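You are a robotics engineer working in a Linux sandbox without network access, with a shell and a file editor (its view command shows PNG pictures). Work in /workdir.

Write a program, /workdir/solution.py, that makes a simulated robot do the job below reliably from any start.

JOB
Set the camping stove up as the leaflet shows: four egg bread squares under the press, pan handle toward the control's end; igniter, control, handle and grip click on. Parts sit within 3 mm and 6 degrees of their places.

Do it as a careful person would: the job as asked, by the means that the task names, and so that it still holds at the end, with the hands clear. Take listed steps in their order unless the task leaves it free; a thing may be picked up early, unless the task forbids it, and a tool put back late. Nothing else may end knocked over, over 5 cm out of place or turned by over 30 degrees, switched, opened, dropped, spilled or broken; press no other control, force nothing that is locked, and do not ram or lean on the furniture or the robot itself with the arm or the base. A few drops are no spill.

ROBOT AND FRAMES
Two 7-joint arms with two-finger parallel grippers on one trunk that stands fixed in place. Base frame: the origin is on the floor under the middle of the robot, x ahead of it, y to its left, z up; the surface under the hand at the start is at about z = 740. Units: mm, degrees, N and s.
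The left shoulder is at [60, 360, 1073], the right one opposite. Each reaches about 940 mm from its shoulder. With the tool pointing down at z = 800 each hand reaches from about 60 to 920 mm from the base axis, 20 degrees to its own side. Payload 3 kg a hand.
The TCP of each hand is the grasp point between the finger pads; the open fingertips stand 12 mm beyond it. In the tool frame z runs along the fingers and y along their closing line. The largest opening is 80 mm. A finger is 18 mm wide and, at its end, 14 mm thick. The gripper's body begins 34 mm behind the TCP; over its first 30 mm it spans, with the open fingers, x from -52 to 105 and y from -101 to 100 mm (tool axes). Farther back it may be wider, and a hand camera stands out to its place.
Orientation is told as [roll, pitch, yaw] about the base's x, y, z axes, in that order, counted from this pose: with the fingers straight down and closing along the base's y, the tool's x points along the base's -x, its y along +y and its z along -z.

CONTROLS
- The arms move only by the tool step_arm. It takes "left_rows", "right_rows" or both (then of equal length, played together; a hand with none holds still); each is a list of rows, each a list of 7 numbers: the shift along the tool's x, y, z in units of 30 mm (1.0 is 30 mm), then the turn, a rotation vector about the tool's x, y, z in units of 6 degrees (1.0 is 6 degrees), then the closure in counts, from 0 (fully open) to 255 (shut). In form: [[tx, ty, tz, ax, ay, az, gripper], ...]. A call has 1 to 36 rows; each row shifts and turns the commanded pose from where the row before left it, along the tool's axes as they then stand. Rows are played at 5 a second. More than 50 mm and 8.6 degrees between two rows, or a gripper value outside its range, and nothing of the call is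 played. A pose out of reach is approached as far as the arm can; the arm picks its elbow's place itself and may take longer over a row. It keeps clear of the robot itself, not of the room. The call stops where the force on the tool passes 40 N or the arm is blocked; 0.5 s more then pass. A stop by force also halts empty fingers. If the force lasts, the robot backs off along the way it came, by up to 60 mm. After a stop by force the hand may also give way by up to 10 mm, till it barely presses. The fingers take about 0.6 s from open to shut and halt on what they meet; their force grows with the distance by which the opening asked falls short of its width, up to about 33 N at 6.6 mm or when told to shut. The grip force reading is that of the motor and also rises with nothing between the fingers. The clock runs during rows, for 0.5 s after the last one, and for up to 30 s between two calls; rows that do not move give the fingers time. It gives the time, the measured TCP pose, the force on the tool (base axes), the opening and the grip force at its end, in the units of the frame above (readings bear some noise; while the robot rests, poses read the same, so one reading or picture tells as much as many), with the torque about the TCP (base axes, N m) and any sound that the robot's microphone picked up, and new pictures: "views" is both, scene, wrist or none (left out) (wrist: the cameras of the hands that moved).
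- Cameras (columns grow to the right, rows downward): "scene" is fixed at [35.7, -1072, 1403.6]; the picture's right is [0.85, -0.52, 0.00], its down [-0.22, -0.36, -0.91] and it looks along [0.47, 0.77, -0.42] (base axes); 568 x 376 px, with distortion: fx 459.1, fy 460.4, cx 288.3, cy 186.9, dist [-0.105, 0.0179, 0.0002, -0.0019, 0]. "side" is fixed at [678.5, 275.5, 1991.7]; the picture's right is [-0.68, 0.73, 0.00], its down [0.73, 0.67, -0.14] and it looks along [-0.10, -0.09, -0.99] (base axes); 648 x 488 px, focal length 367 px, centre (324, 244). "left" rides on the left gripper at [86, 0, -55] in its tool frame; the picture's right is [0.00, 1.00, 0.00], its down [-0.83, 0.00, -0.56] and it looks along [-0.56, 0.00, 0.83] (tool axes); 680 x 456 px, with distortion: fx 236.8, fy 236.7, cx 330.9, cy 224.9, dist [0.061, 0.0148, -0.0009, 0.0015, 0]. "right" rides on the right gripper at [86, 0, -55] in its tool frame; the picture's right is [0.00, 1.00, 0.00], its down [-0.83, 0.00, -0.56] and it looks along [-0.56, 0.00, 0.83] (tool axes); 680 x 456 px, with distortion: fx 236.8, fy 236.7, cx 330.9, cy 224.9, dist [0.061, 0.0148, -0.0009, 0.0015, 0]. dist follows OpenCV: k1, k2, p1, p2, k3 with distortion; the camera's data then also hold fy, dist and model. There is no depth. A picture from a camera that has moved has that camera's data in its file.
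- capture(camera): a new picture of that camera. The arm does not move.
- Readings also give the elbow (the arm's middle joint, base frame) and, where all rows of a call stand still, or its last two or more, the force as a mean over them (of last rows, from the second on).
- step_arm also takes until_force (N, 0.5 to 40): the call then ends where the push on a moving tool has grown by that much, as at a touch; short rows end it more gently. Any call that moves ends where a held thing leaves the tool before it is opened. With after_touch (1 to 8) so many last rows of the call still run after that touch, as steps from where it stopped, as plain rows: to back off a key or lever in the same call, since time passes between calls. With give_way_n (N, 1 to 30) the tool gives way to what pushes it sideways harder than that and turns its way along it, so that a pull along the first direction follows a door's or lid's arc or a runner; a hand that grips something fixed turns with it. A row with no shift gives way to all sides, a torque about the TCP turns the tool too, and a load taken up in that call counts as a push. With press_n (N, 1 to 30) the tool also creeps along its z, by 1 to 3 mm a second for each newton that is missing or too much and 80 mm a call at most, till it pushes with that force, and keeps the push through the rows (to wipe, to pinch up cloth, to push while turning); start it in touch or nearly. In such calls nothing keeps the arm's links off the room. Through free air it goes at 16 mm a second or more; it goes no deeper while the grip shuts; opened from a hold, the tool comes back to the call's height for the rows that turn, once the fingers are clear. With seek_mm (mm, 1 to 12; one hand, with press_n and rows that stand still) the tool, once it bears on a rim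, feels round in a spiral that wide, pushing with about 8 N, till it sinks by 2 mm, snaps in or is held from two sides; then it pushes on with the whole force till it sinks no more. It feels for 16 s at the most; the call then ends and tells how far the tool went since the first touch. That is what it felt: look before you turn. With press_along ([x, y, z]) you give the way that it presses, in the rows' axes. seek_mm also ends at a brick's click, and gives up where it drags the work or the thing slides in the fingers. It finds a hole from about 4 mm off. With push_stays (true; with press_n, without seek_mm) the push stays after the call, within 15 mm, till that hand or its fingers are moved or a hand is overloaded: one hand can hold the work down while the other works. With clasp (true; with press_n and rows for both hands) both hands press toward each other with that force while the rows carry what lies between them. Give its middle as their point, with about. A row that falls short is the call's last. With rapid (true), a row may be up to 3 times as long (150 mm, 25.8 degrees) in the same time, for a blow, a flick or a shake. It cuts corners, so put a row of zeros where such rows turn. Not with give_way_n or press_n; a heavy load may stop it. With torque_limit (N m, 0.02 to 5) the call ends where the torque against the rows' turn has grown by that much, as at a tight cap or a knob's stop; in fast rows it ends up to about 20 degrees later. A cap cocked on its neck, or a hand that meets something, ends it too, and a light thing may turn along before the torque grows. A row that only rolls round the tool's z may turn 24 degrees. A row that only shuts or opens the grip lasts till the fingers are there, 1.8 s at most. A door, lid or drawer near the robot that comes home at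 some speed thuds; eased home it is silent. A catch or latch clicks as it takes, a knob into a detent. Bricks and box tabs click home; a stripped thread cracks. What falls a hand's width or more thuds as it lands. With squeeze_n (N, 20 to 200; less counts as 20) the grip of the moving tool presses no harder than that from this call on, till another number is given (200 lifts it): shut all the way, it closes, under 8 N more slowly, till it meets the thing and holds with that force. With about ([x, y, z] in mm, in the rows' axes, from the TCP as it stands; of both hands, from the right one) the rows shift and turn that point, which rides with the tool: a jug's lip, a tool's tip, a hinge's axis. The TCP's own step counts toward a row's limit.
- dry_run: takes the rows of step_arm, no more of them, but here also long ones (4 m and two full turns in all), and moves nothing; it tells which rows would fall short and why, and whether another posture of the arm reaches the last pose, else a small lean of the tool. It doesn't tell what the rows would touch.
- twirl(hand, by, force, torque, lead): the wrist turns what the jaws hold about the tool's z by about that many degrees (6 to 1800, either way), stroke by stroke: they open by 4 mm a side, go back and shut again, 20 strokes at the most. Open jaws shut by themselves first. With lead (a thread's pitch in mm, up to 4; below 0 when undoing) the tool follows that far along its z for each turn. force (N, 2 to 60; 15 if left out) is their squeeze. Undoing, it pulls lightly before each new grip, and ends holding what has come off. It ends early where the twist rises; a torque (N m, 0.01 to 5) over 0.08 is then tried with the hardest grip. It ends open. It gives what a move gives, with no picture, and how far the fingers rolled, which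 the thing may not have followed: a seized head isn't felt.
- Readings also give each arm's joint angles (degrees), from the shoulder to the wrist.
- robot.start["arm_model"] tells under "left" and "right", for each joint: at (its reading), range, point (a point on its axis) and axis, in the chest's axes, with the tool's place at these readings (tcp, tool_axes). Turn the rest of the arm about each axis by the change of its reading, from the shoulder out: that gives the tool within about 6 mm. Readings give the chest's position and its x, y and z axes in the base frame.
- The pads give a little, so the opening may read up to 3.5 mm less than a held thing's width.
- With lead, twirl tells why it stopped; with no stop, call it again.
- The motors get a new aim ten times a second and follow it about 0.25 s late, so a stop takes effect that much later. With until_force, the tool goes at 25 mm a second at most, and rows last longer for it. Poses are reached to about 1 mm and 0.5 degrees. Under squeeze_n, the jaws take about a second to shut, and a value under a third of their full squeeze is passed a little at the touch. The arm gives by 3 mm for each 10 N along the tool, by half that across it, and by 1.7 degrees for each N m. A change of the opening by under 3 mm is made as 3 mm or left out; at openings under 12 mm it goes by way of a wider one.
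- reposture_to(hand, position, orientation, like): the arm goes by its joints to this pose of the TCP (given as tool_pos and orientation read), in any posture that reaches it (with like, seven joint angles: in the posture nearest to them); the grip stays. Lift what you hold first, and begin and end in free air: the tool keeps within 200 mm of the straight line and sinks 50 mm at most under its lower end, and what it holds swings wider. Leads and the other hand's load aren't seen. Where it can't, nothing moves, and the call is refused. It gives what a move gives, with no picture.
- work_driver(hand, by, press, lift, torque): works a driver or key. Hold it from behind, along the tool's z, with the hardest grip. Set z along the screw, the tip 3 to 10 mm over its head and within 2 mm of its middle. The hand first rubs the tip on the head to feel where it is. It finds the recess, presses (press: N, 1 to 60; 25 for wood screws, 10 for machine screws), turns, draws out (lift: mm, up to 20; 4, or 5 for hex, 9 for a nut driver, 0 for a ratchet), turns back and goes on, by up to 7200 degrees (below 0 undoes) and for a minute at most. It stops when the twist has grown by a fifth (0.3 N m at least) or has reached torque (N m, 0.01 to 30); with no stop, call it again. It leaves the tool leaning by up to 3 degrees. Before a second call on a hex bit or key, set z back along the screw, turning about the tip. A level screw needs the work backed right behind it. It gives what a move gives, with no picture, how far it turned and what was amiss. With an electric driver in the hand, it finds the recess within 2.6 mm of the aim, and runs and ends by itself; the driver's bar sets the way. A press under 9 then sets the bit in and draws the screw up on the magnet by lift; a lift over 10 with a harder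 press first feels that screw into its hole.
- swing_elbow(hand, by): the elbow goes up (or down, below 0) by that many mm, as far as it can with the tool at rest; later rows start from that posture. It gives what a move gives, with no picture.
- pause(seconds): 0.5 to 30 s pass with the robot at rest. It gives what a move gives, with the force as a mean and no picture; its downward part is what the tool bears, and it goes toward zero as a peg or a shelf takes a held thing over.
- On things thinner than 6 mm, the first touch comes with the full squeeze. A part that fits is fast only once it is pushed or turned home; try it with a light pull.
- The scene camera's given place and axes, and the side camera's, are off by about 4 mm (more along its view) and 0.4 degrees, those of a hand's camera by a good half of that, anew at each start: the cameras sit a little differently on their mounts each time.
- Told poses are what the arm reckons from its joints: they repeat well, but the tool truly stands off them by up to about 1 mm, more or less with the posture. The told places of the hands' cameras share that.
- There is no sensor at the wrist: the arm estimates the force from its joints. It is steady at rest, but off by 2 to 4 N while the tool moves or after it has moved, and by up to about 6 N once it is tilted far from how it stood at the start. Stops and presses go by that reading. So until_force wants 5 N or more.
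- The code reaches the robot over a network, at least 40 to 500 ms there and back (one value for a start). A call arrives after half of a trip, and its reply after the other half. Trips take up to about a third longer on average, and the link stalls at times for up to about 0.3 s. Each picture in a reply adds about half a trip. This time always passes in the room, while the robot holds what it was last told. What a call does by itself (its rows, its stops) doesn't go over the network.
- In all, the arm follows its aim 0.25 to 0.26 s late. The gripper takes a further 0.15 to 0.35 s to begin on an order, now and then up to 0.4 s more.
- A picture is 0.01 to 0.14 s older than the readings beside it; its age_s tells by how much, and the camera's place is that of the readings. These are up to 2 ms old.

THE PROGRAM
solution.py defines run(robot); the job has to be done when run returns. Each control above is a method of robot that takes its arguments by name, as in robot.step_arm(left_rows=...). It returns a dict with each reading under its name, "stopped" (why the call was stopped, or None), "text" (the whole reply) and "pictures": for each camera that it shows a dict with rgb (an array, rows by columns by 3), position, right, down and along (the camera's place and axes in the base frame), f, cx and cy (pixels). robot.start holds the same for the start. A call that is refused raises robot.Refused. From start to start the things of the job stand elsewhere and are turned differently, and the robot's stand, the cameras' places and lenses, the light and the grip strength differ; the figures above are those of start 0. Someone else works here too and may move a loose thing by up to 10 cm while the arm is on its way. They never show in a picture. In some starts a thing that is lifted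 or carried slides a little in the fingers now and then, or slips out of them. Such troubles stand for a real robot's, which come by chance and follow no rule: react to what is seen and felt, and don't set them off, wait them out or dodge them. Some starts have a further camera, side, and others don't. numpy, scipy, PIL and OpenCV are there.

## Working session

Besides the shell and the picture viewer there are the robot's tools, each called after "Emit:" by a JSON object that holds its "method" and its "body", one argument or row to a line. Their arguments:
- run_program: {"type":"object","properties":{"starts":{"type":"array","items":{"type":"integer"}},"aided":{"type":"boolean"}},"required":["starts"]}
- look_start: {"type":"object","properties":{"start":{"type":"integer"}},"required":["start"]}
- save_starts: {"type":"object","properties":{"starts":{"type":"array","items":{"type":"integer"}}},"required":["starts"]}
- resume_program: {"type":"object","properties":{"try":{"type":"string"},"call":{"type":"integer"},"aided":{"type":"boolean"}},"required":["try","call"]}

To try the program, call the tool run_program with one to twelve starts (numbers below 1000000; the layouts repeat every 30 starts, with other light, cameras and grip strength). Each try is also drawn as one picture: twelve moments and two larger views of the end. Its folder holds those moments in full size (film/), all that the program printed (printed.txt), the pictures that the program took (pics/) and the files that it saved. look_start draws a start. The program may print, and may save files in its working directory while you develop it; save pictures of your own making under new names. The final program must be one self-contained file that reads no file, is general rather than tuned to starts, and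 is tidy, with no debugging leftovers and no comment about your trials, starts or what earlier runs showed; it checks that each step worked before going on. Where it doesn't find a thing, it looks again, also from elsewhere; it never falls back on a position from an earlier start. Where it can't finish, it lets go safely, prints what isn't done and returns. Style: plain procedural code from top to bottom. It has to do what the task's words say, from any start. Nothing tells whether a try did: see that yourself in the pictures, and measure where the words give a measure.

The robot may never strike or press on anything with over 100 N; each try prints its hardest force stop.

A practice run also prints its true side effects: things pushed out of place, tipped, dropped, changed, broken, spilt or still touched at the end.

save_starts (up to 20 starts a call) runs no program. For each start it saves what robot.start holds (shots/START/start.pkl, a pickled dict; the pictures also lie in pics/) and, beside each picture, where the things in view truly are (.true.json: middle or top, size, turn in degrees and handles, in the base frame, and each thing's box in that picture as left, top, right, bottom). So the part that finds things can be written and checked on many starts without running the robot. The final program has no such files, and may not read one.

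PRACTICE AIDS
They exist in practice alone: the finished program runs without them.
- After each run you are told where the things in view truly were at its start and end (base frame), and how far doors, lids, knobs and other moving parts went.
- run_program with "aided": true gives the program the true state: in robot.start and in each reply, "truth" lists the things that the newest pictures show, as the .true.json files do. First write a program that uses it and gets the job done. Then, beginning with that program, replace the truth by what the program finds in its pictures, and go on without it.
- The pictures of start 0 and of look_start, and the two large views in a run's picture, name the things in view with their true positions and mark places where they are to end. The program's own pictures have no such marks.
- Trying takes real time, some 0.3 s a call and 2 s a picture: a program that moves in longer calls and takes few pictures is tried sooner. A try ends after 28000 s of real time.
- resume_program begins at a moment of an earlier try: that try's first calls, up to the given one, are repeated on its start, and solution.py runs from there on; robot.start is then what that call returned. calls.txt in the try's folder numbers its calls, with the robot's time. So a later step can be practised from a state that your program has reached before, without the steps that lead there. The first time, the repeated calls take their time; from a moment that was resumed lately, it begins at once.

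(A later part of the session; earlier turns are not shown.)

Emit:
{"method": "run_program", "body": {
  "starts": [50,54,41,43,44,45]
}}

```text
start 50: the program ran to its end; ended at 890 s after 527 calls; force stops 0; side effects: none; picture: runs/052_start50/film.png
truly, at the start (base frame, mm): camping stove middle [646.0, 55.0, 778.0], turned -88.0 degrees; drip bowl middle [642.0, 521.0, 747.0], turned -164.0 degrees; burner base middle [826.0, -288.0, 751.0], turned 111.0 degrees; flame ring middle [695.0, -301.0, 745.0], turned -6.0 degrees; flame cover middle [509.0, -200.0, 747.0], turned 132.0 degrees; pot stand middle [910.0, 522.0, 763.0], turned -112.0 degrees; griddle pan middle [555.0, 322.0, 756.0], turned 179.0 degrees; egg bread square middle [718.0, 263.0, 749.0], turned -55.0 degrees; egg bread square middle [807.0, 71.0, 749.0], turned -96.0 degrees; egg bread square middle [796.0, -7.0, 749.0], turned 155.0 degrees; egg bread square middle [802.0, -93.0, 749.0], turned -35.0 degrees; bread press middle [881.0, 319.0, 757.0], turned -97.0 degrees; igniter middle [509.0, 49.0, 747.0], turned 99.0 degrees; gas control middle [688.0, -156.0, 750.0], turned -165.0 degrees; griddle handle middle [451.0, -79.0, 748.0], turned 153.0 degrees; press grip middle [769.0, -173.0, 753.0], turned 64.0 degrees
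truly, at the end (base frame, mm): camping stove middle [646.0, 55.0, 778.0], turned -88.0 degrees; drip bowl middle [638.0, 85.0, 805.0], turned 153.0 degrees; burner base middle [638.0, 85.0, 813.0], turned -171.0 degrees; flame ring middle [639.0, 84.0, 825.0], turned -19.0 degrees; flame cover middle [638.0, 84.0, 833.0], turned 107.0 degrees; pot stand middle [639.0, 84.0, 824.0], turned 3.0 degrees; griddle pan middle [638.0, 69.0, 864.0], turned -88.0 degrees; egg bread square middle [598.0, 122.0, 861.0], turned -88.0 degrees; egg bread square middle [673.0, 125.0, 861.0], turned 92.0 degrees; egg bread square middle [601.0, 46.0, 861.0], turned 2.0 degrees; egg bread square middle [676.0, 51.0, 861.0], turned 92.0 degrees; bread press middle [638.0, 86.0, 887.0], turned 92.0 degrees; igniter middle [598.0, 83.0, 814.0], turned 82.0 degrees; gas control middle [587.0, -35.0, 809.0], turned -88.0 degrees; griddle handle middle [643.0, -66.0, 878.0], turned -88.0 degrees; press grip middle [638.0, 86.0, 905.0], turned 21.0 degrees
The stove is set up.

start 54: the program ran to its end; ended at 1070 s after 481 calls; force stops 0; side effects: none; picture: runs/052_start54/film.png
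truly, at the start (base frame, mm): camping stove middle [536.0, 57.0, 778.0], turned 84.0 degrees; drip bowl middle [638.0, 543.0, 747.0], turned -2.0 degrees; burner base middle [578.0, -182.0, 751.0], turned -61.0 degrees; flame ring middle [701.0, -184.0, 745.0], turned 82.0 degrees; flame cover middle [416.0, -228.0, 747.0], turned 121.0 degrees; pot stand middle [872.0, 506.0, 763.0], turned 105.0 degrees; griddle pan middle [580.0, 326.0, 756.0], turned 21.0 degrees; egg bread square middle [747.0, 184.0, 749.0], turned -99.0 degrees; egg bread square middle [716.0, 17.0, 749.0], turned -72.0 degrees; egg bread square middle [794.0, 17.0, 749.0], turned -87.0 degrees; egg bread square middle [774.0, -91.0, 749.0], turned -104.0 degrees; bread press middle [827.0, 301.0, 757.0], turned -95.0 degrees; igniter middle [511.0, -174.0, 747.0], turned -149.0 degrees; gas control middle [706.0, 92.0, 750.0], turned 82.0 degrees; griddle handle middle [639.0, -107.0, 748.0], turned 2.0 degrees; press grip middle [728.0, -282.0, 753.0], turned -11.0 degrees
truly, at the end (base frame, mm): camping stove middle [536.0, 57.0, 778.0], turned 84.0 degrees; drip bowl middle [541.0, 26.0, 805.0], turned -23.0 degrees; burner base middle [540.0, 27.0, 813.0], turned 23.0 degrees; flame ring middle [540.0, 27.0, 825.0], turned 106.0 degrees; flame cover middle [541.0, 26.0, 833.0], turned 97.0 degrees; pot stand middle [541.0, 25.0, 824.0], turned 174.0 degrees; griddle pan middle [542.0, 43.0, 864.0], turned 85.0 degrees; egg bread square middle [573.0, -15.0, 861.0], turned -95.0 degrees; egg bread square middle [500.0, -6.0, 861.0], turned 174.0 degrees; egg bread square middle [507.0, 69.0, 861.0], turned -6.0 degrees; egg bread square middle [582.0, 60.0, 861.0], turned -6.0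 degrees; bread press middle [542.0, 26.0, 887.0], turned -6.0 degrees; igniter middle [580.0, 22.0, 814.0], turned 83.0 degrees; gas control middle [606.0, 138.0, 809.0], turned 85.0 degrees; griddle handle middle [555.0, 177.0, 878.0], turned 84.0 degrees; press grip middle [542.0, 26.0, 905.0], turned -46.0 degrees
The stove is set up.

start 41: the program ran to its end; ended at 970 s after 557 calls; force stops 0; side effects: none; picture: runs/052_start41/film.png
truly, at the start (base frame, mm): camping stove middle [647.0, 53.0, 778.0], turned -95.0 degrees; drip bowl middle [548.0, 546.0, 747.0], turned 135.0 degrees; burner base middle [657.0, -134.0, 751.0], turned -17.0 degrees; flame ring middle [478.0, -26.0, 745.0], turned 176.0 degrees; flame cover middle [789.0, -136.0, 747.0], turned -95.0 degrees; pot stand middle [871.0, 483.0, 763.0], turned -166.0 degrees; griddle pan middle [611.0, 292.0, 756.0], turned -9.0 degrees; egg bread square middle [807.0, 182.0, 749.0], turned -91.0 degrees; egg bread square middle [808.0, 100.0, 749.0], turned -89.0 degrees; egg bread square middle [802.0, 19.0, 749.0], turned -87.0 degrees; egg bread square middle [802.0, -59.0, 749.0], turned -97.0 degrees; bread press middle [853.0, 303.0, 757.0], turned -95.0 degrees; igniter middle [701.0, -209.0, 747.0], turned -68.0 degrees; gas control middle [865.0, -273.0, 750.0], turned -69.0 degrees; griddle handle middle [450.0, -210.0, 748.0], turned 106.0 degrees; press grip middle [688.0, -259.0, 753.0], turned -84.0 degrees
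truly, at the end (base frame, mm): camping stove middle [647.0, 53.0, 778.0], turned -95.0 degrees; drip bowl middle [642.0, 83.0, 805.0], turned 72.0 degrees; burner base middle [642.0, 83.0, 813.0], turned -111.0 degrees; flame ring middle [642.0, 82.0, 825.0], turned -41.0 degrees; flame cover middle [642.0, 82.0, 833.0], turned 97.0 degrees; pot stand middle [643.0, 83.0, 824.0], turned -94.0 degrees; griddle pan middle [642.0, 67.0, 864.0], turned -95.0 degrees; egg bread square middle [683.0, 118.0, 861.0], turned -95.0 degrees; egg bread square middle [609.0, 124.0, 861.0], turned -5.0 degrees; egg bread square middle [678.0, 44.0, 861.0], turned -5.0 degrees; egg bread square middle [603.0, 49.0, 861.0], turned -5.0 degrees; bread press middle [643.0, 83.0, 887.0], turned 85.0 degrees; igniter middle [603.0, 87.0, 814.0], turned 52.0 degrees; gas control middle [578.0, -30.0, 809.0], turned -93.0 degrees; griddle handle middle [631.0, -67.0, 878.0], turned -94.0 degrees; press grip middle [643.0, 83.0, 905.0], turned -89.0 degrees
The stove is set up.

start 43: the program ran to its end; ended at 1217 s after 601 calls; force stops 0; side effects: none; picture: runs/052_start43/film.png
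truly, at the start (base frame, mm): camping stove middle [650.0, 104.0, 778.0], turned -92.0 degrees; drip bowl middle [619.0, 570.0, 747.0], turned -118.0 degrees; burner base middle [436.0, -141.0, 751.0], turned 39.0 degrees; flame ring middle [435.0, 11.0, 745.0], turned 62.0 degrees; flame cover middle [754.0, -166.0, 747.0], turned -3.0 degrees; pot stand middle [843.0, 576.0, 763.0], turned 74.0 degrees; griddle pan middle [618.0, 341.0, 756.0], turned -90.0 degrees; egg bread square middle [807.0, 172.0, 749.0], turned -81.0 degrees; egg bread square middle [460.0, 100.0, 749.0], turned -56.0 degrees; egg bread square middle [792.0, 102.0, 749.0], turned -95.0 degrees; egg bread square middle [603.0, -148.0, 749.0], turned 19.0 degrees; bread press middle [857.0, 384.0, 757.0], turned 89.0 degrees; igniter middle [545.0, -157.0, 747.0], turned -94.0 degrees; gas control middle [579.0, -54.0, 750.0], turned 10.0 degrees; griddle handle middle [690.0, -80.0, 748.0], turned -9.0 degrees; press grip middle [710.0, -250.0, 753.0], turned -13.0 degrees
truly, at the end (base frame, mm): camping stove middle [650.0, 104.0, 778.0], turned -92.0 degrees; drip bowl middle [644.0, 134.0, 805.0], turned -151.0 degrees; burner base middle [645.0, 134.0, 813.0], turned 85.0 degrees; flame ring middle [645.0, 134.0, 825.0], turned 75.0 degrees; flame cover middle [646.0, 133.0, 833.0], turned 145.0 degrees; pot stand middle [645.0, 134.0, 824.0], turned 178.0 degrees; griddle pan middle [644.0, 119.0, 864.0], turned -91.0 degrees; egg bread square middle [680.0, 96.0, 861.0], turned 89.0 degrees; egg bread square middle [605.0, 98.0, 861.0], turned -1.0 degrees; egg bread square middle [682.0, 171.0, 861.0], turned 178.0 degrees; egg bread square middle [608.0, 173.0, 861.0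], turned 88.0 degrees; bread press middle [644.0, 135.0, 887.0], turned 179.0 degrees; igniter middle [604.0, 135.0, 814.0], turned -18.0 degrees; gas control middle [586.0, 18.0, 809.0], turned -92.0 degrees; griddle handle middle [641.0, -16.0, 878.0], turned -92.0 degrees; press grip middle [644.0, 135.0, 905.0], turned 120.0 degrees
base: it is no longer where it was
The stove is set up.

start 44: the program ran to its end; ended at 1148 s after 601 calls; force stops 0; side effects: none; picture: runs/052_start44/film.png
truly, at the start (base frame, mm): camping stove middle [634.0, -41.0, 778.0], turned -90.0 degrees; drip bowl middle [575.0, 403.0, 747.0], turned -60.0 degrees; burner base middle [488.0, -356.0, 751.0], turned -15.0 degrees; flame ring middle [481.0, -136.0, 745.0], turned 70.0 degrees; flame cover middle [763.0, -243.0, 747.0], turned 167.0 degrees; pot stand middle [901.0, 452.0, 763.0], turned -35.0 degrees; griddle pan middle [593.0, 177.0, 756.0], turned 180.0 degrees; egg bread square middle [785.0, 80.0, 749.0], turned -75.0 degrees; egg bread square middle [806.0, -4.0, 749.0], turned -99.0 degrees; egg bread square middle [784.0, -80.0, 749.0], turned -89.0 degrees; egg bread square middle [767.0, -385.0, 749.0], turned -95.0 degrees; bread press middle [855.0, 248.0, 757.0], turned 176.0 degrees; igniter middle [583.0, -325.0, 747.0], turned -20.0 degrees; gas control middle [650.0, -222.0, 750.0], turned 118.0 degrees; griddle handle middle [539.0, -237.0, 748.0], turned 157.0 degrees; press grip middle [806.0, -168.0, 753.0], turned 125.0 degrees
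truly, at the end (base frame, mm): camping stove middle [634.0, -41.0, 778.0], turned -90.0 degrees; drip bowl middle [627.0, -11.0, 805.0], turned -151.0 degrees; burner base middle [627.0, -10.0, 813.0], turned -16.0 degrees; flame ring middle [626.0, -10.0, 825.0], turned -155.0 degrees; flame cover middle [626.0, -11.0, 833.0], turned -162.0 degrees; pot stand middle [628.0, -11.0, 824.0], turned 0.0 degrees; griddle pan middle [627.0, -28.0, 864.0], turned -89.0 degrees; egg bread square middle [664.0, 26.0, 861.0], turned 90.0 degrees; egg bread square middle [664.0, -48.0, 861.0], turned 90.0 degrees; egg bread square middle [589.0, -49.0, 861.0], turned -180.0 degrees; egg bread square middle [590.0, 27.0, 861.0], turned -179.0 degrees; bread press middle [627.0, -10.0, 887.0], turned -89.0 degrees; igniter middle [587.0, -11.0, 814.0], turned 64.0 degrees; gas control middle [572.0, -129.0, 809.0], turned -89.0 degrees; griddle handle middle [631.0, -163.0, 878.0], turned -87.0 degrees; press grip middle [627.0, -10.0, 905.0], turned 80.0 degrees
stand: it did not follow the fingers
The stove is set up.

start 45: the program ran to its end; ended at 911 s after 539 calls; force stops 0; side effects: none; picture: runs/052_start45/film.png
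truly, at the start (base frame, mm): camping stove middle [642.0, -40.0, 778.0], turned -90.0 degrees; drip bowl middle [610.0, 426.0, 747.0], turned -9.0 degrees; burner base middle [462.0, 14.0, 751.0], turned -106.0 degrees; flame ring middle [647.0, -262.0, 745.0], turned -69.0 degrees; flame cover middle [789.0, -343.0, 747.0], turned 101.0 degrees; pot stand middle [828.0, 417.0, 763.0], turned -94.0 degrees; griddle pan middle [546.0, 203.0, 756.0], turned -90.0 degrees; egg bread square middle [757.0, 142.0, 749.0], turned -110.0 degrees; egg bread square middle [791.0, 20.0, 749.0], turned -105.0 degrees; egg bread square middle [780.0, -56.0, 749.0], turned -90.0 degrees; egg bread square middle [799.0, -177.0, 749.0], turned -93.0 degrees; bread press middle [909.0, 206.0, 757.0], turned -179.0 degrees; igniter middle [453.0, -297.0, 747.0], turned 143.0 degrees; gas control middle [568.0, -235.0, 750.0], turned -168.0 degrees; griddle handle middle [439.0, -228.0, 748.0], turned 9.0 degrees; press grip middle [724.0, -225.0, 753.0], turned -51.0 degrees
truly, at the end (base frame, mm): camping stove middle [642.0, -40.0, 778.0], turned -90.0 degrees; drip bowl middle [635.0, -10.0, 805.0], turned -54.0 degrees; burner base middle [636.0, -9.0, 813.0], turned -92.0 degrees; flame ring middle [636.0, -9.0, 825.0], turned -99.0 degrees; flame cover middle [636.0, -9.0, 833.0], turned 71.0 degrees; pot stand middle [635.0, -11.0, 824.0], turned 2.0 degrees; griddle pan middle [635.0, -26.0, 864.0], turned -90.0 degrees; egg bread square middle [672.0, 28.0, 861.0], turned -180.0 degrees; egg bread square middle [598.0, 28.0, 861.0], turned 90.0 degrees; egg bread square middle [597.0, -47.0, 861.0], turned 1.0 degrees; egg bread square middle [672.0, -47.0, 861.0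], turned 0.0 degrees; bread press middle [635.0, -11.0, 887.0], turned 91.0 degrees; igniter middle [595.0, -10.0, 814.0], turned 49.0 degrees; gas control middle [580.0, -128.0, 809.0], turned -90.0 degrees; griddle handle middle [635.0, -161.0, 878.0], turned -90.0 degrees; press grip middle [635.0, -11.0, 905.0], turned -155.0 degrees
The stove is set up.
```

```bash
cd /workdir; cat dev/judge.py; python3 dev/judge.py <<'E'
50 stove 646 55 778 -88; bowl 638 85 805 153; base 638 85 813 0; ring 639 84 825 0; cover 638 84 833 0; stand 639 84 824 3; pan 638 69 864 -88; bread 598 122 861 -88; bread 673 125 861 92; bread 601 46 861 2; bread 676 51 861 92; press 638 86 887 92; igniter 598 83 814 82; control 587 -35 809 -88; handle 643 -66 878 -88; grip 638 86 905 21
54 stove 536 57 778 84; bowl 541 26 805 0; base 540 27 813 0; ring 540 27 825 0; cover 541 26 833 0; stand 541 25 824 174; pan 542 43 864 85; bread 573 -15 861 -95; bread 500 -6 861 174; bread 507 69 861 -6; bread 582 60 861 -6; press 542 26 887 -6; igniter 580 22 814 83; control 606 138 809 85; handle 555 177 878 84; grip 542 26 905 0
41 stove 647 53 778 -95; bowl 642 83 805 0; base 642 83 813 0; ring 642 82 825 0; cover 642 82 833 0; stand 643 83 824 -94; pan 642 67 864 -95; bread 683 118 861 -95; bread 609 124 861 -5; bread 678 44 861 -5; bread 603 49 861 -5; press 643 83 887 85; igniter 603 87 814 0; control 578 -30 809 -93; handle 631 -67 878 -94; grip 643 83 905 0
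43 stove 650 104 778 -92; bowl 644 134 805 0; base 645 134 813 0; ring 645 134 825 0; cover 646 133 833 0; stand 645 134 824 178; pan 644 119 864 -91; bread 680 96 861 89; bread 605 98 861 -1; bread 682 171 861 178; bread 608 173 861 88; press 644 135 887 179; igniter 604 135 814 0; control 586 18 809 -92; handle 641 -16 878 -92; grip 644 135 905 0
44 stove 634 -41 778 -90; bowl 627 -11 805 0; base 627 -10 813 0; ring 626 -10 825 0; cover 626 -11 833 0; stand 628 -11 824 0; pan 627 -28 864 -89; bread 664 26 861 90; bread 664 -48 861 90; bread 589 -49 861 -180; bread 590 27 861 -179; press 627 -10 887 -89; igniter 587 -11 814 0; control 572 -129 809 -89; handle 631 -163 878 -87; grip 627 -10 905 0
45 stove 642 -40 778 -90; bowl 635 -10 805 0; base 636 -9 813 0; ring 636 -9 825 0; cover 636 -9 833 0; stand 635 -11 824 2; pan 635 -26 864 -90; bread 672 28 861 -180; bread 598 28 861 90; bread 597 -47 861 1; bread 672 -47 861 0; press 635 -11 887 91; igniter 595 -10 814 0; control 580 -128 809 -90; handle 635 -161 878 -90; grip 635 -11 905 0
E
```

```text
"""stdin: lines 'START <the truly-at-the-end text>'; prints misfits in the stove's frame."""
import re,sys,numpy as np
N={'camping stove':'stove','drip bowl':'bowl','burner base':'base','flame ring':'ring','flame cover':'cover','pot stand':'stand','griddle pan':'pan','egg bread square':'bread','bread press':'press','igniter':'igniter','gas control':'control','griddle handle':'handle','press grip':'grip'}
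Z=dict(bowl=805,base=813,ring=825,cover=833,stand=824,pan=864,bread=861,press=887,igniter=814,control=809,handle=878,grip=905)
PER=dict(pan=360,handle=360,control=360,stand=90,press=90,bread=90)
R=lambda a: np.array([[np.cos(np.radians(a)),-np.sin(np.radians(a))],[np.sin(np.radians(a)),np.cos(np.radians(a))]])
for line in sys.stdin:
    if not line.strip(): continue
    P=[]
    for item in line.split(None,1)[1].split(';'):
        w=item.split(); n=w[0]; x,y,z,a=map(float,w[1:5])
        P.append((n,np.array([x,y])-R(a)@{'stove':(0,7),'pan':(16.5,0),'handle':(51.5,0)}.get(n,(0,0)),z,a))
    _,s,_,sa=next(p for p in P if p[0]=='stove'); out=[]
    for n,p,z,a in P:
        if n=='stove': continue
        xy=R(-sa)@(p-s)-dict(igniter=(-30,-40),control=(88,-55),handle=(70,0)).get(n,(-30,0))
        if n=='bread': xy=abs(xy)-37.6
        per=PER.get(n); out.append(f"{n} {np.hypot(*xy):.1f}"+(f"/{(a-sa+per/2)%per-per/2:.0f}" if per else '')+(f" dz{z-Z[n]:.0f}" if abs(z-Z[n])>1 else ''))
    print(line.split()[0],', '.join(out))
50 bowl 0.3, base 0.3, ring 1.3, cover 0.7, stand 1.3/1, pan 0.9/0, bread 1.5/0, bread 1.8/0, bread 0.7/0, bread 2.7/0, press 1.3/0, igniter 0.3, control 0.2/0, handle 0.7/0, grip 1.3
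54 bowl 1.3, base 0.6, ring 0.6, cover 1.3, stand 1.9/0, pan 0.7/1, bread 0.3/1, bread 1.8/0, bread 1.4/0, bread 0.9/0, press 2.2/0, igniter 0.5, control 0.9/1, handle 0.7/0, grip 2.2
41 bowl 0.8, base 0.8, ring 1.6, cover 1.6, stand 0.6/1, pan 0.8/0, bread 0.5/0, bread 0.6/0, bread 1.7/0, bread 1.1/0, press 0.6/0, igniter 0.2, control 0.9/2, handle 0.8/1, grip 0.6
43 bowl 0.2, base 1.0, ring 1.0, cover 2.3, stand 1.0/0, pan 1.3/1, bread 0.7/1, bread 0.2/1, bread 1.1/0, bread 0.2/0, press 0.8/1, igniter 0.6, control 1.1/0, handle 2.5/0, grip 0.8
44 bowl 0.0, base 1.0, ring 1.4, cover 1.0, stand 1.0/0, pan 0.6/1, bread 0.8/0, bread 0.8/0, bread 0.6/0, bread 0.7/1, press 1.0/1, igniter 0.0, control 0.0/1, handle 1.4/3, grip 1.0
45 bowl 0.0, base 1.4, ring 1.4, cover 1.4, stand 1.0/2, pan 0.5/0, bread 0.7/0, bread 0.7/0, bread 0.7/1, bread 0.8/0, press 1.0/1, igniter 0.0, control 0.0/0, handle 0.5/0, grip 1.0
```

View /workdir/runs/052_start44/film.png

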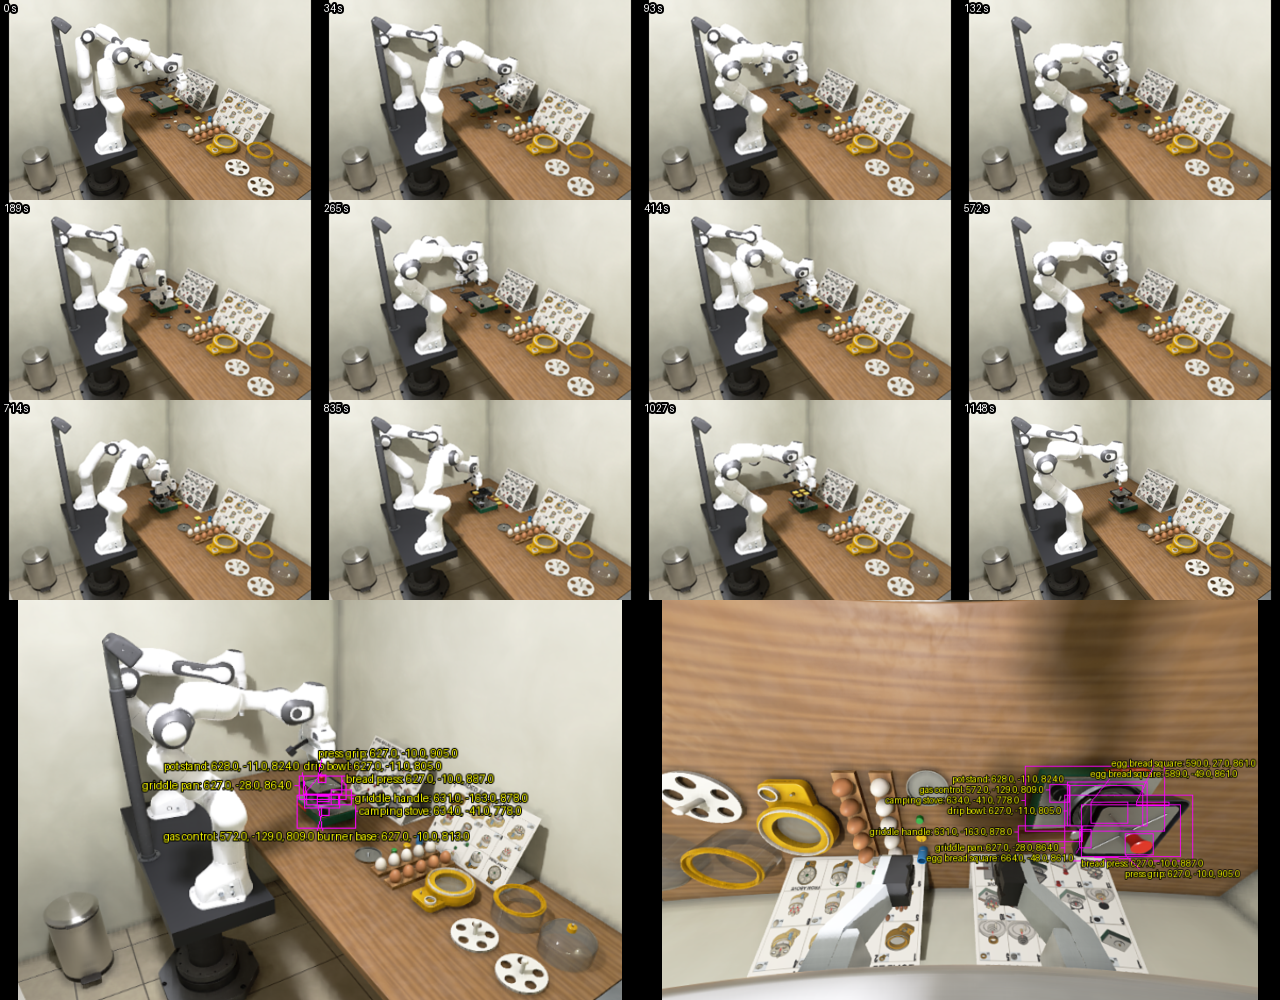

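```bash
cd /workdir; grep -h "TRUE MISFIT" runs/0{39,4[0-3]}*/printed.txt | tr ',' '\n' | grep -E "handle|pan" | paste - - | tr '\n' ';'; echo; grep -n "'handle'" src/a_shapes.py; grep -A4 "'handle':" src/a_shapes.py; for f in runs/04[123]*/log.txt; do grep -E "load handle prior|fit handle" $f | tail -5 | cut -c1-150; echo; done | head -70
```

```text
 pan 0.6/1	 handle 1.1/0; pan 1.1/0	 handle 1.2/-1; pan 1.8/0	 handle 2.1/0; pan 2.3/0	 handle 2.4/1; pan 1.8/0	 handle 1.8/0; pan 1.1/-1	 handle 0.7/0; pan 0.5/0	 handle 1.8/0; pan 10.5/0	 handle 239.2/9 dz-126 tilt90; pan 1.2/1	 handle 2.1/0; pan 1.7/1	 handle 1.6/0; pan 2.1/0	 handle 1.1/0; pan 0.7/0	 handle 0.9/-1; pan 1.1/0	 handle 1.0/-1; pan 0.8/0	 handle 1.7/0; pan 0.7/0	 handle 1.7/0; pan 0.5/0	 handle 0.3/0; pan 1.3/0	 handle 1.4/2; pan 0.8/0	 handle 1.1/0; pan 0.9/1	 handle 0.4/1; pan 1.5/1	 handle 2.7/2; pan 1.1/0	 handle 0.5/0;
125:    'handle': [disc(12, 0, 15.2, tone='grey'), block(51.5, 11, 3, 1, 13.8, x=63.5, tone='brown')],
207:        if on_side and name == 'handle':
    'handle': [disc(12, 0, 15.2, tone='grey'), block(51.5, 11, 3, 1, 13.8, x=63.5, tone='brown')],
    'igniter': [disc(7, 0, 22, wall=3.8, tone='grey', edges='tbus'), disc(5.05, 22, 24.1, flare=-1.95),
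                disc(0.95, 24.1, 30, edges='s')],
}

--
        if on_side and name == 'handle':
            edges += 'bs' if s['r'] == s['a'] else 'b'
        for edge, z, inset, bead in (('t', s['z1'], 0, s['bead']), ('b', s['z0'], s['flare'], 0),
                                     ('i', s['z1'], s['wall'], -s['bead']), ('u', s['z0'], s['wall'], 0)):
            if edge in edges:
1294.4   fit handle v [112] s=0.45 d [-0.8  0.4 -0.2] [ 0.8  4.7 -0.6] | err [-7.6  0.5] z 1.3 yaw -0.2 truetilt 90
1294.4   fit handle v [112] s=0.40 d [-5.4  0.5  1.6] [ 0.7  6.7 -0.6] | err [-12.4   0.6] z 3.1 yaw -0.2 truetilt 90
1422.7   fit handle v [120] s=0.36 d [-4.1 -3.5  0. ] [ 0.   0.  -0.5] | err [-6.5  1.4] z 1.0 yaw -0.1 truetilt 90
1422.7   fit handle v [120] s=0.37 d [-1.1 -0.1  0. ] [0. 0. 0.] | err [-7.6  1.3] z 1.0 yaw -0.1 truetilt 90
1422.7   fit handle v [120] s=0.42 d [-0.1 -3.7  0. ] [0. 0. 0.] | err [-6.7 -2.3] z 16.2 yaw -0.1 truetilt 90

 711.3   fit handle v [68] s=0.62 d [0.1 2.1 0.5] [ 0.9 -0.2 -0.5] | err [-0.3  2.2] z 1.0 yaw 0.1 truetilt 0
 711.3   fit handle v [68] s=0.63 d [-0.   2.4  0.5] [ 1.  -0.  -0.5] | err [-0.3  2.5] z 1.0 yaw 0.1 truetilt 0
 725.8   load handle prior | err [0.4 0.2] z -0.2 yaw 0.2 truetilt 0 gap 22.7
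 725.8   fit handle v [69] s=0.60 d [0.1 2.1 0.5] [ 1.  -0.1 -0.5] | err [0.  2.3] z 0.3 yaw -0.3 truetilt 0
 725.8   fit handle v [69] s=0.54 d [-0.   2.9  0.4] [ 0.9  0.1 -0.5] | err [-0.   3.1] z 0.2 yaw -0.2 truetilt 0

 547.4   fit handle v [54] s=0.56 d [0.1 0.8 0. ] [ 1.4 -0.1 -0.3] | err [-0.1  0.8] z 0.0 yaw 0.1 truetilt 0
 547.4   fit handle v [54] s=0.55 d [ 0.1  3.1 -1.1] [ 0.3 -0.  -0.3] | err [-0.1  3.1] z -1.1 yaw 0.1 truetilt 0
 563.0   load handle prior | err [-0.2 -0.1] z 0.1 yaw 0.6 truetilt 0 gap 22.6
 563.0   fit handle v [55] s=0.54 d [ 0.   0.9 -0. ] [ 1.5  0.  -0.2] | err [-0.3  0.9] z 0.1 yaw 0.4 truetilt 0
 563.0   fit handle v [55] s=0.55 d [ 0.1  3.2 -1.2] [ 0.4 -0.1 -0.3] | err [-0.3  3.2] z -1.1 yaw 0.3 truetilt 0

 818.1   fit handle v [80] s=0.54 d [0.1 1.8 0.3] [ 1.3 -0.1  0. ] | err [0.6 1.2] z -0.2 yaw -0.3 truetilt 0
 818.1   fit handle v [80] s=0.50 d [-0.1  2.5  0.2] [2.1 0.  0.5] | err [0.8 1.9] z -0.3 yaw 0.1 truetilt 0
 832.8   load handle prior | err [ 0.4 -0.9] z -0.3 yaw -0.3 truetilt 0 gap 22.8
 832.8   fit handle v [81] s=0.53 d [0.1 1.8 0.3] [ 1.3 -0.2  0.1] | err [0.6 0.9] z 0.0 yaw -0.3 truetilt 0
 832.8   fit handle v [81] s=0.49 d [ 0.1  3.3 -0.2] [ 0.8 -0.3 -0. ] | err [0.5 2.4] z -0.5 yaw -0.4 truetilt 0

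 606.6   fit handle v [63] s=0.57 d [-0.  -1.1 -0.3] [-0.2  0.1 -0. ] | err [-0.4 -0.9] z 0.3 yaw -0.4 truetilt 1
 606.6   fit handle v [63] s=0.52 d [-0.1 -1.6 -0.8] [ 2.   0.6 -0.1] | err [-0.6 -1.4] z -0.2 yaw -0.5 truetilt 1
 622.3   load handle prior | err [ 0.2 -0.1] z -0.1 yaw -0.4 truetilt 1 gap 22.4
 622.3   fit handle v [64] s=0.57 d [ 0.1 -1.  -0.3] [ 0.2 -0.2 -0.2] | err [ 0.1 -1.1] z -0.4 yaw -0.6 truetilt 1
 622.3   fit handle v [64] s=0.48 d [-0.  -1.2 -0.5] [ 1.8  0.2 -0.2] | err [ 0.  -1.3] z -0.6 yaw -0.5 truetilt 1

 888.6   fit handle v [75] s=0.52 d [-0.1  0.9  0.2] [1.1 0.1 0.4] | err [-0.  -0.4] z 0.4 yaw -0.1 truetilt 0
 888.6   fit handle v [75] s=0.49 d [-0.   3.5 -0. ] [ 0.9 -0.2  0.3] | err [0.1 2.2] z 0.2 yaw -0.1 truetilt 0
 905.1   load handle prior | err [-0.2 -0.5] z -0.4 yaw -0.5 truetilt 0 gap 22.7
 905.1   fit handle v [76] s=0.50 d [-0.3  1.5  0.4] [2.5 0.6 1. ] | err [0.3 1. ] z -0.0 yaw 0.5 truetilt 0
 905.1   fit handle v [76] s=0.54 d [ 0.1  7.  -0.4] [0.4 0.1 0.2] | err [-0.   6.5] z -0.8 yaw -0.3 truetilt 0

 787.1   fit handle v [63] s=0.49 d [-2.1  0.2  0.6] [ 0.1  1.6 -0.3] | err [-2.1  0.2] z 0.4 yaw 0.5 truetilt 0
 787.1   fit handle v [63] s=0.49 d [ 5.4 -0.8 -3.9] [-1.2 -2.3 -0.4] | err [ 5.4 -0.8] z -4.1 yaw 0.4 truetilt 0
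 805.6   load handle prior | err [-0.2  0.8] z 0.1 yaw 0.8 truetilt 0 gap 22.6
 805.6   fit handle v [64] s=0.61 d [-1.9  0.1  0.6] [ 0.1  0.9 -0.5] | err [-2.2  0.5] z 0.7 yaw 0.3 truetilt 0
 805.6   fit handle v [64] s=0.64 d [-2.7  0.2  0.5] [-0.   0.9 -0.4] | err [-3.   0.6] z 0.6 yaw 0.3 truetilt 0

 619.0   fit handle v [65] s=0.62 d [0.  2.3 0.5] [ 1.  -0.1 -0.4] | err [0.3 2.7] z 0.5 yaw -0.1 truetilt 1
 619.0   fit handle v [65] s=0.65 d [-0.   3.2  0.2] [ 0.9 -0.1 -0.3] | err [0.2 3.6] z 0.2 yaw -0.1 truetilt 1
 633.2   load handle prior | err [-0.   0.2] z 0.7 yaw 0.2 truetilt 1 gap 22.7
 633.2   fit handle v [66] s=0.60 d [0.1 2.4 0.5] [ 1.2 -0.4 -0.4] | err [-0.2  2.6] z 1.2 yaw -0.1 truetilt 1
 633.2   fit handle v [66] s=0.62 d [0.1 3.2 0.3] [ 1.1 -0.6 -0.4] | err [-0.2  3.4] z 1.0 yaw -0.1 truetilt 1

 570.1   fit handle v [56] s=0.50 d [ 1.5 -0.4  0.3] [-0.3 -1.5 -0.5] | err [ 0.4 -0.9] z 0.7 yaw 0.2 truetilt 1
 570.1   fit handle v [56] s=0.40 d [ 5.1 -1.3 -1.1] [-1.2 -4.6 -1.9] | err [ 4.5 -0.6] z -0.7 yaw -1.2 truetilt 1
 584.9   load handle prior | err [-1.3 -1.3] z 0.6 yaw 0.7 truetilt 1 gap 22.7
 584.9   fit handle v [57] s=0.53 d [ 1.4 -0.3  0.2] [-0.3 -1.6 -0.5] | err [ 0.2 -1.2] z 0.8 yaw 0.2 truetilt 1
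 584.9   fit handle v [57] s=0.45 d [ 9.  -2.7  0.5] [-2.6 -6.5 -2.4] | err [ 8.7 -2. ] z 1.1 yaw -1.6 truetilt 1

 512.8   fit handle v [52] s=0.59 d [-0.  -1.  -0.3] [-0.2  0.2  0.6] | err [ 0.2 -1.2] z 0.3 yaw -0.5 truetilt 0
 512.8   fit handle v [52] s=0.50 d [ 0.1 -1.8 -1. ] [1.5 0.4 0.4] | err [ 0.2 -1.9] z -0.4 yaw -0.7 truetilt 0
 527.8   load handle prior | err [0.3 0. ] z 0.7 yaw -1.0 truetilt 0 gap 22.4
 527.8   fit handle v [53] s=0.61 d [ 0.1 -1.  -0.3] [-0.  -0.1  0.5] | err [ 0.9 -0.9] z 0.4 yaw -0.4 truetilt 0
 527.8   fit handle v [53] s=0.54 d [ 0.  -1.7 -1. ] [1.4 0.3 0.5] | err [ 0.8 -1.7] z -0.3 yaw -0.5 truetilt 0

 615.9   fit handle v [63] s=0.62 d [0.4 2.4 0.3] [ 4.4 -0.9 -0.1] | err [-0.1  2.6] z 7.4 yaw 0.3 truetilt 3
 615.9   fit handle v [63] s=0.59 d [ 0.6  4.1 -0.2] [ 4.1 -0.6 -0.1] | err [0.1 4.3] z 6.9 yaw 0.3 truetilt 3
 631.9   load handle prior | err [-0.8 -0.3] z 6.4 yaw 0.5 truetilt 3 gap 22.6
 631.9   fit handle v [64] s=0.62 d [0.4 2.6 0.3] [ 4.5 -0.6 -0.1] | err [-0.5  2.5] z 6.7 yaw 0.4 truetilt 3
 631.9   fit handle v [64] s=0.58 d [ 0.6  4.3 -0.3] [ 4.1 -0.4 -0.1] | err [-0.3  4.1] z 6.1 yaw 0.4 truetilt 3

 758.6   fit handle v [76] s=0.55 d [0.1 1.8 0.3] [ 1.2 -0.1 -0.4] | err [0.7 1.6] z 0.5 yaw 0.2 truetilt 0
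 758.6   fit handle v [76] s=0.53 d [-0.   3.1 -0. ] [ 0.9 -0.3 -0.4] | err [0.7 2.9] z 0.2 yaw 0.3 truetilt 0
 773.6   load handle prior | err [ 0.2 -0.3] z 0.5 yaw 0.6 truetilt 0 gap 22.8
 773.6   fit handle v [77] s=0.52 d [0.1 1.7 0.3] [ 1.3 -0.1 -0.4] | err [-0.1  1.4] z 0.8 yaw 0.2 truetilt 0
```

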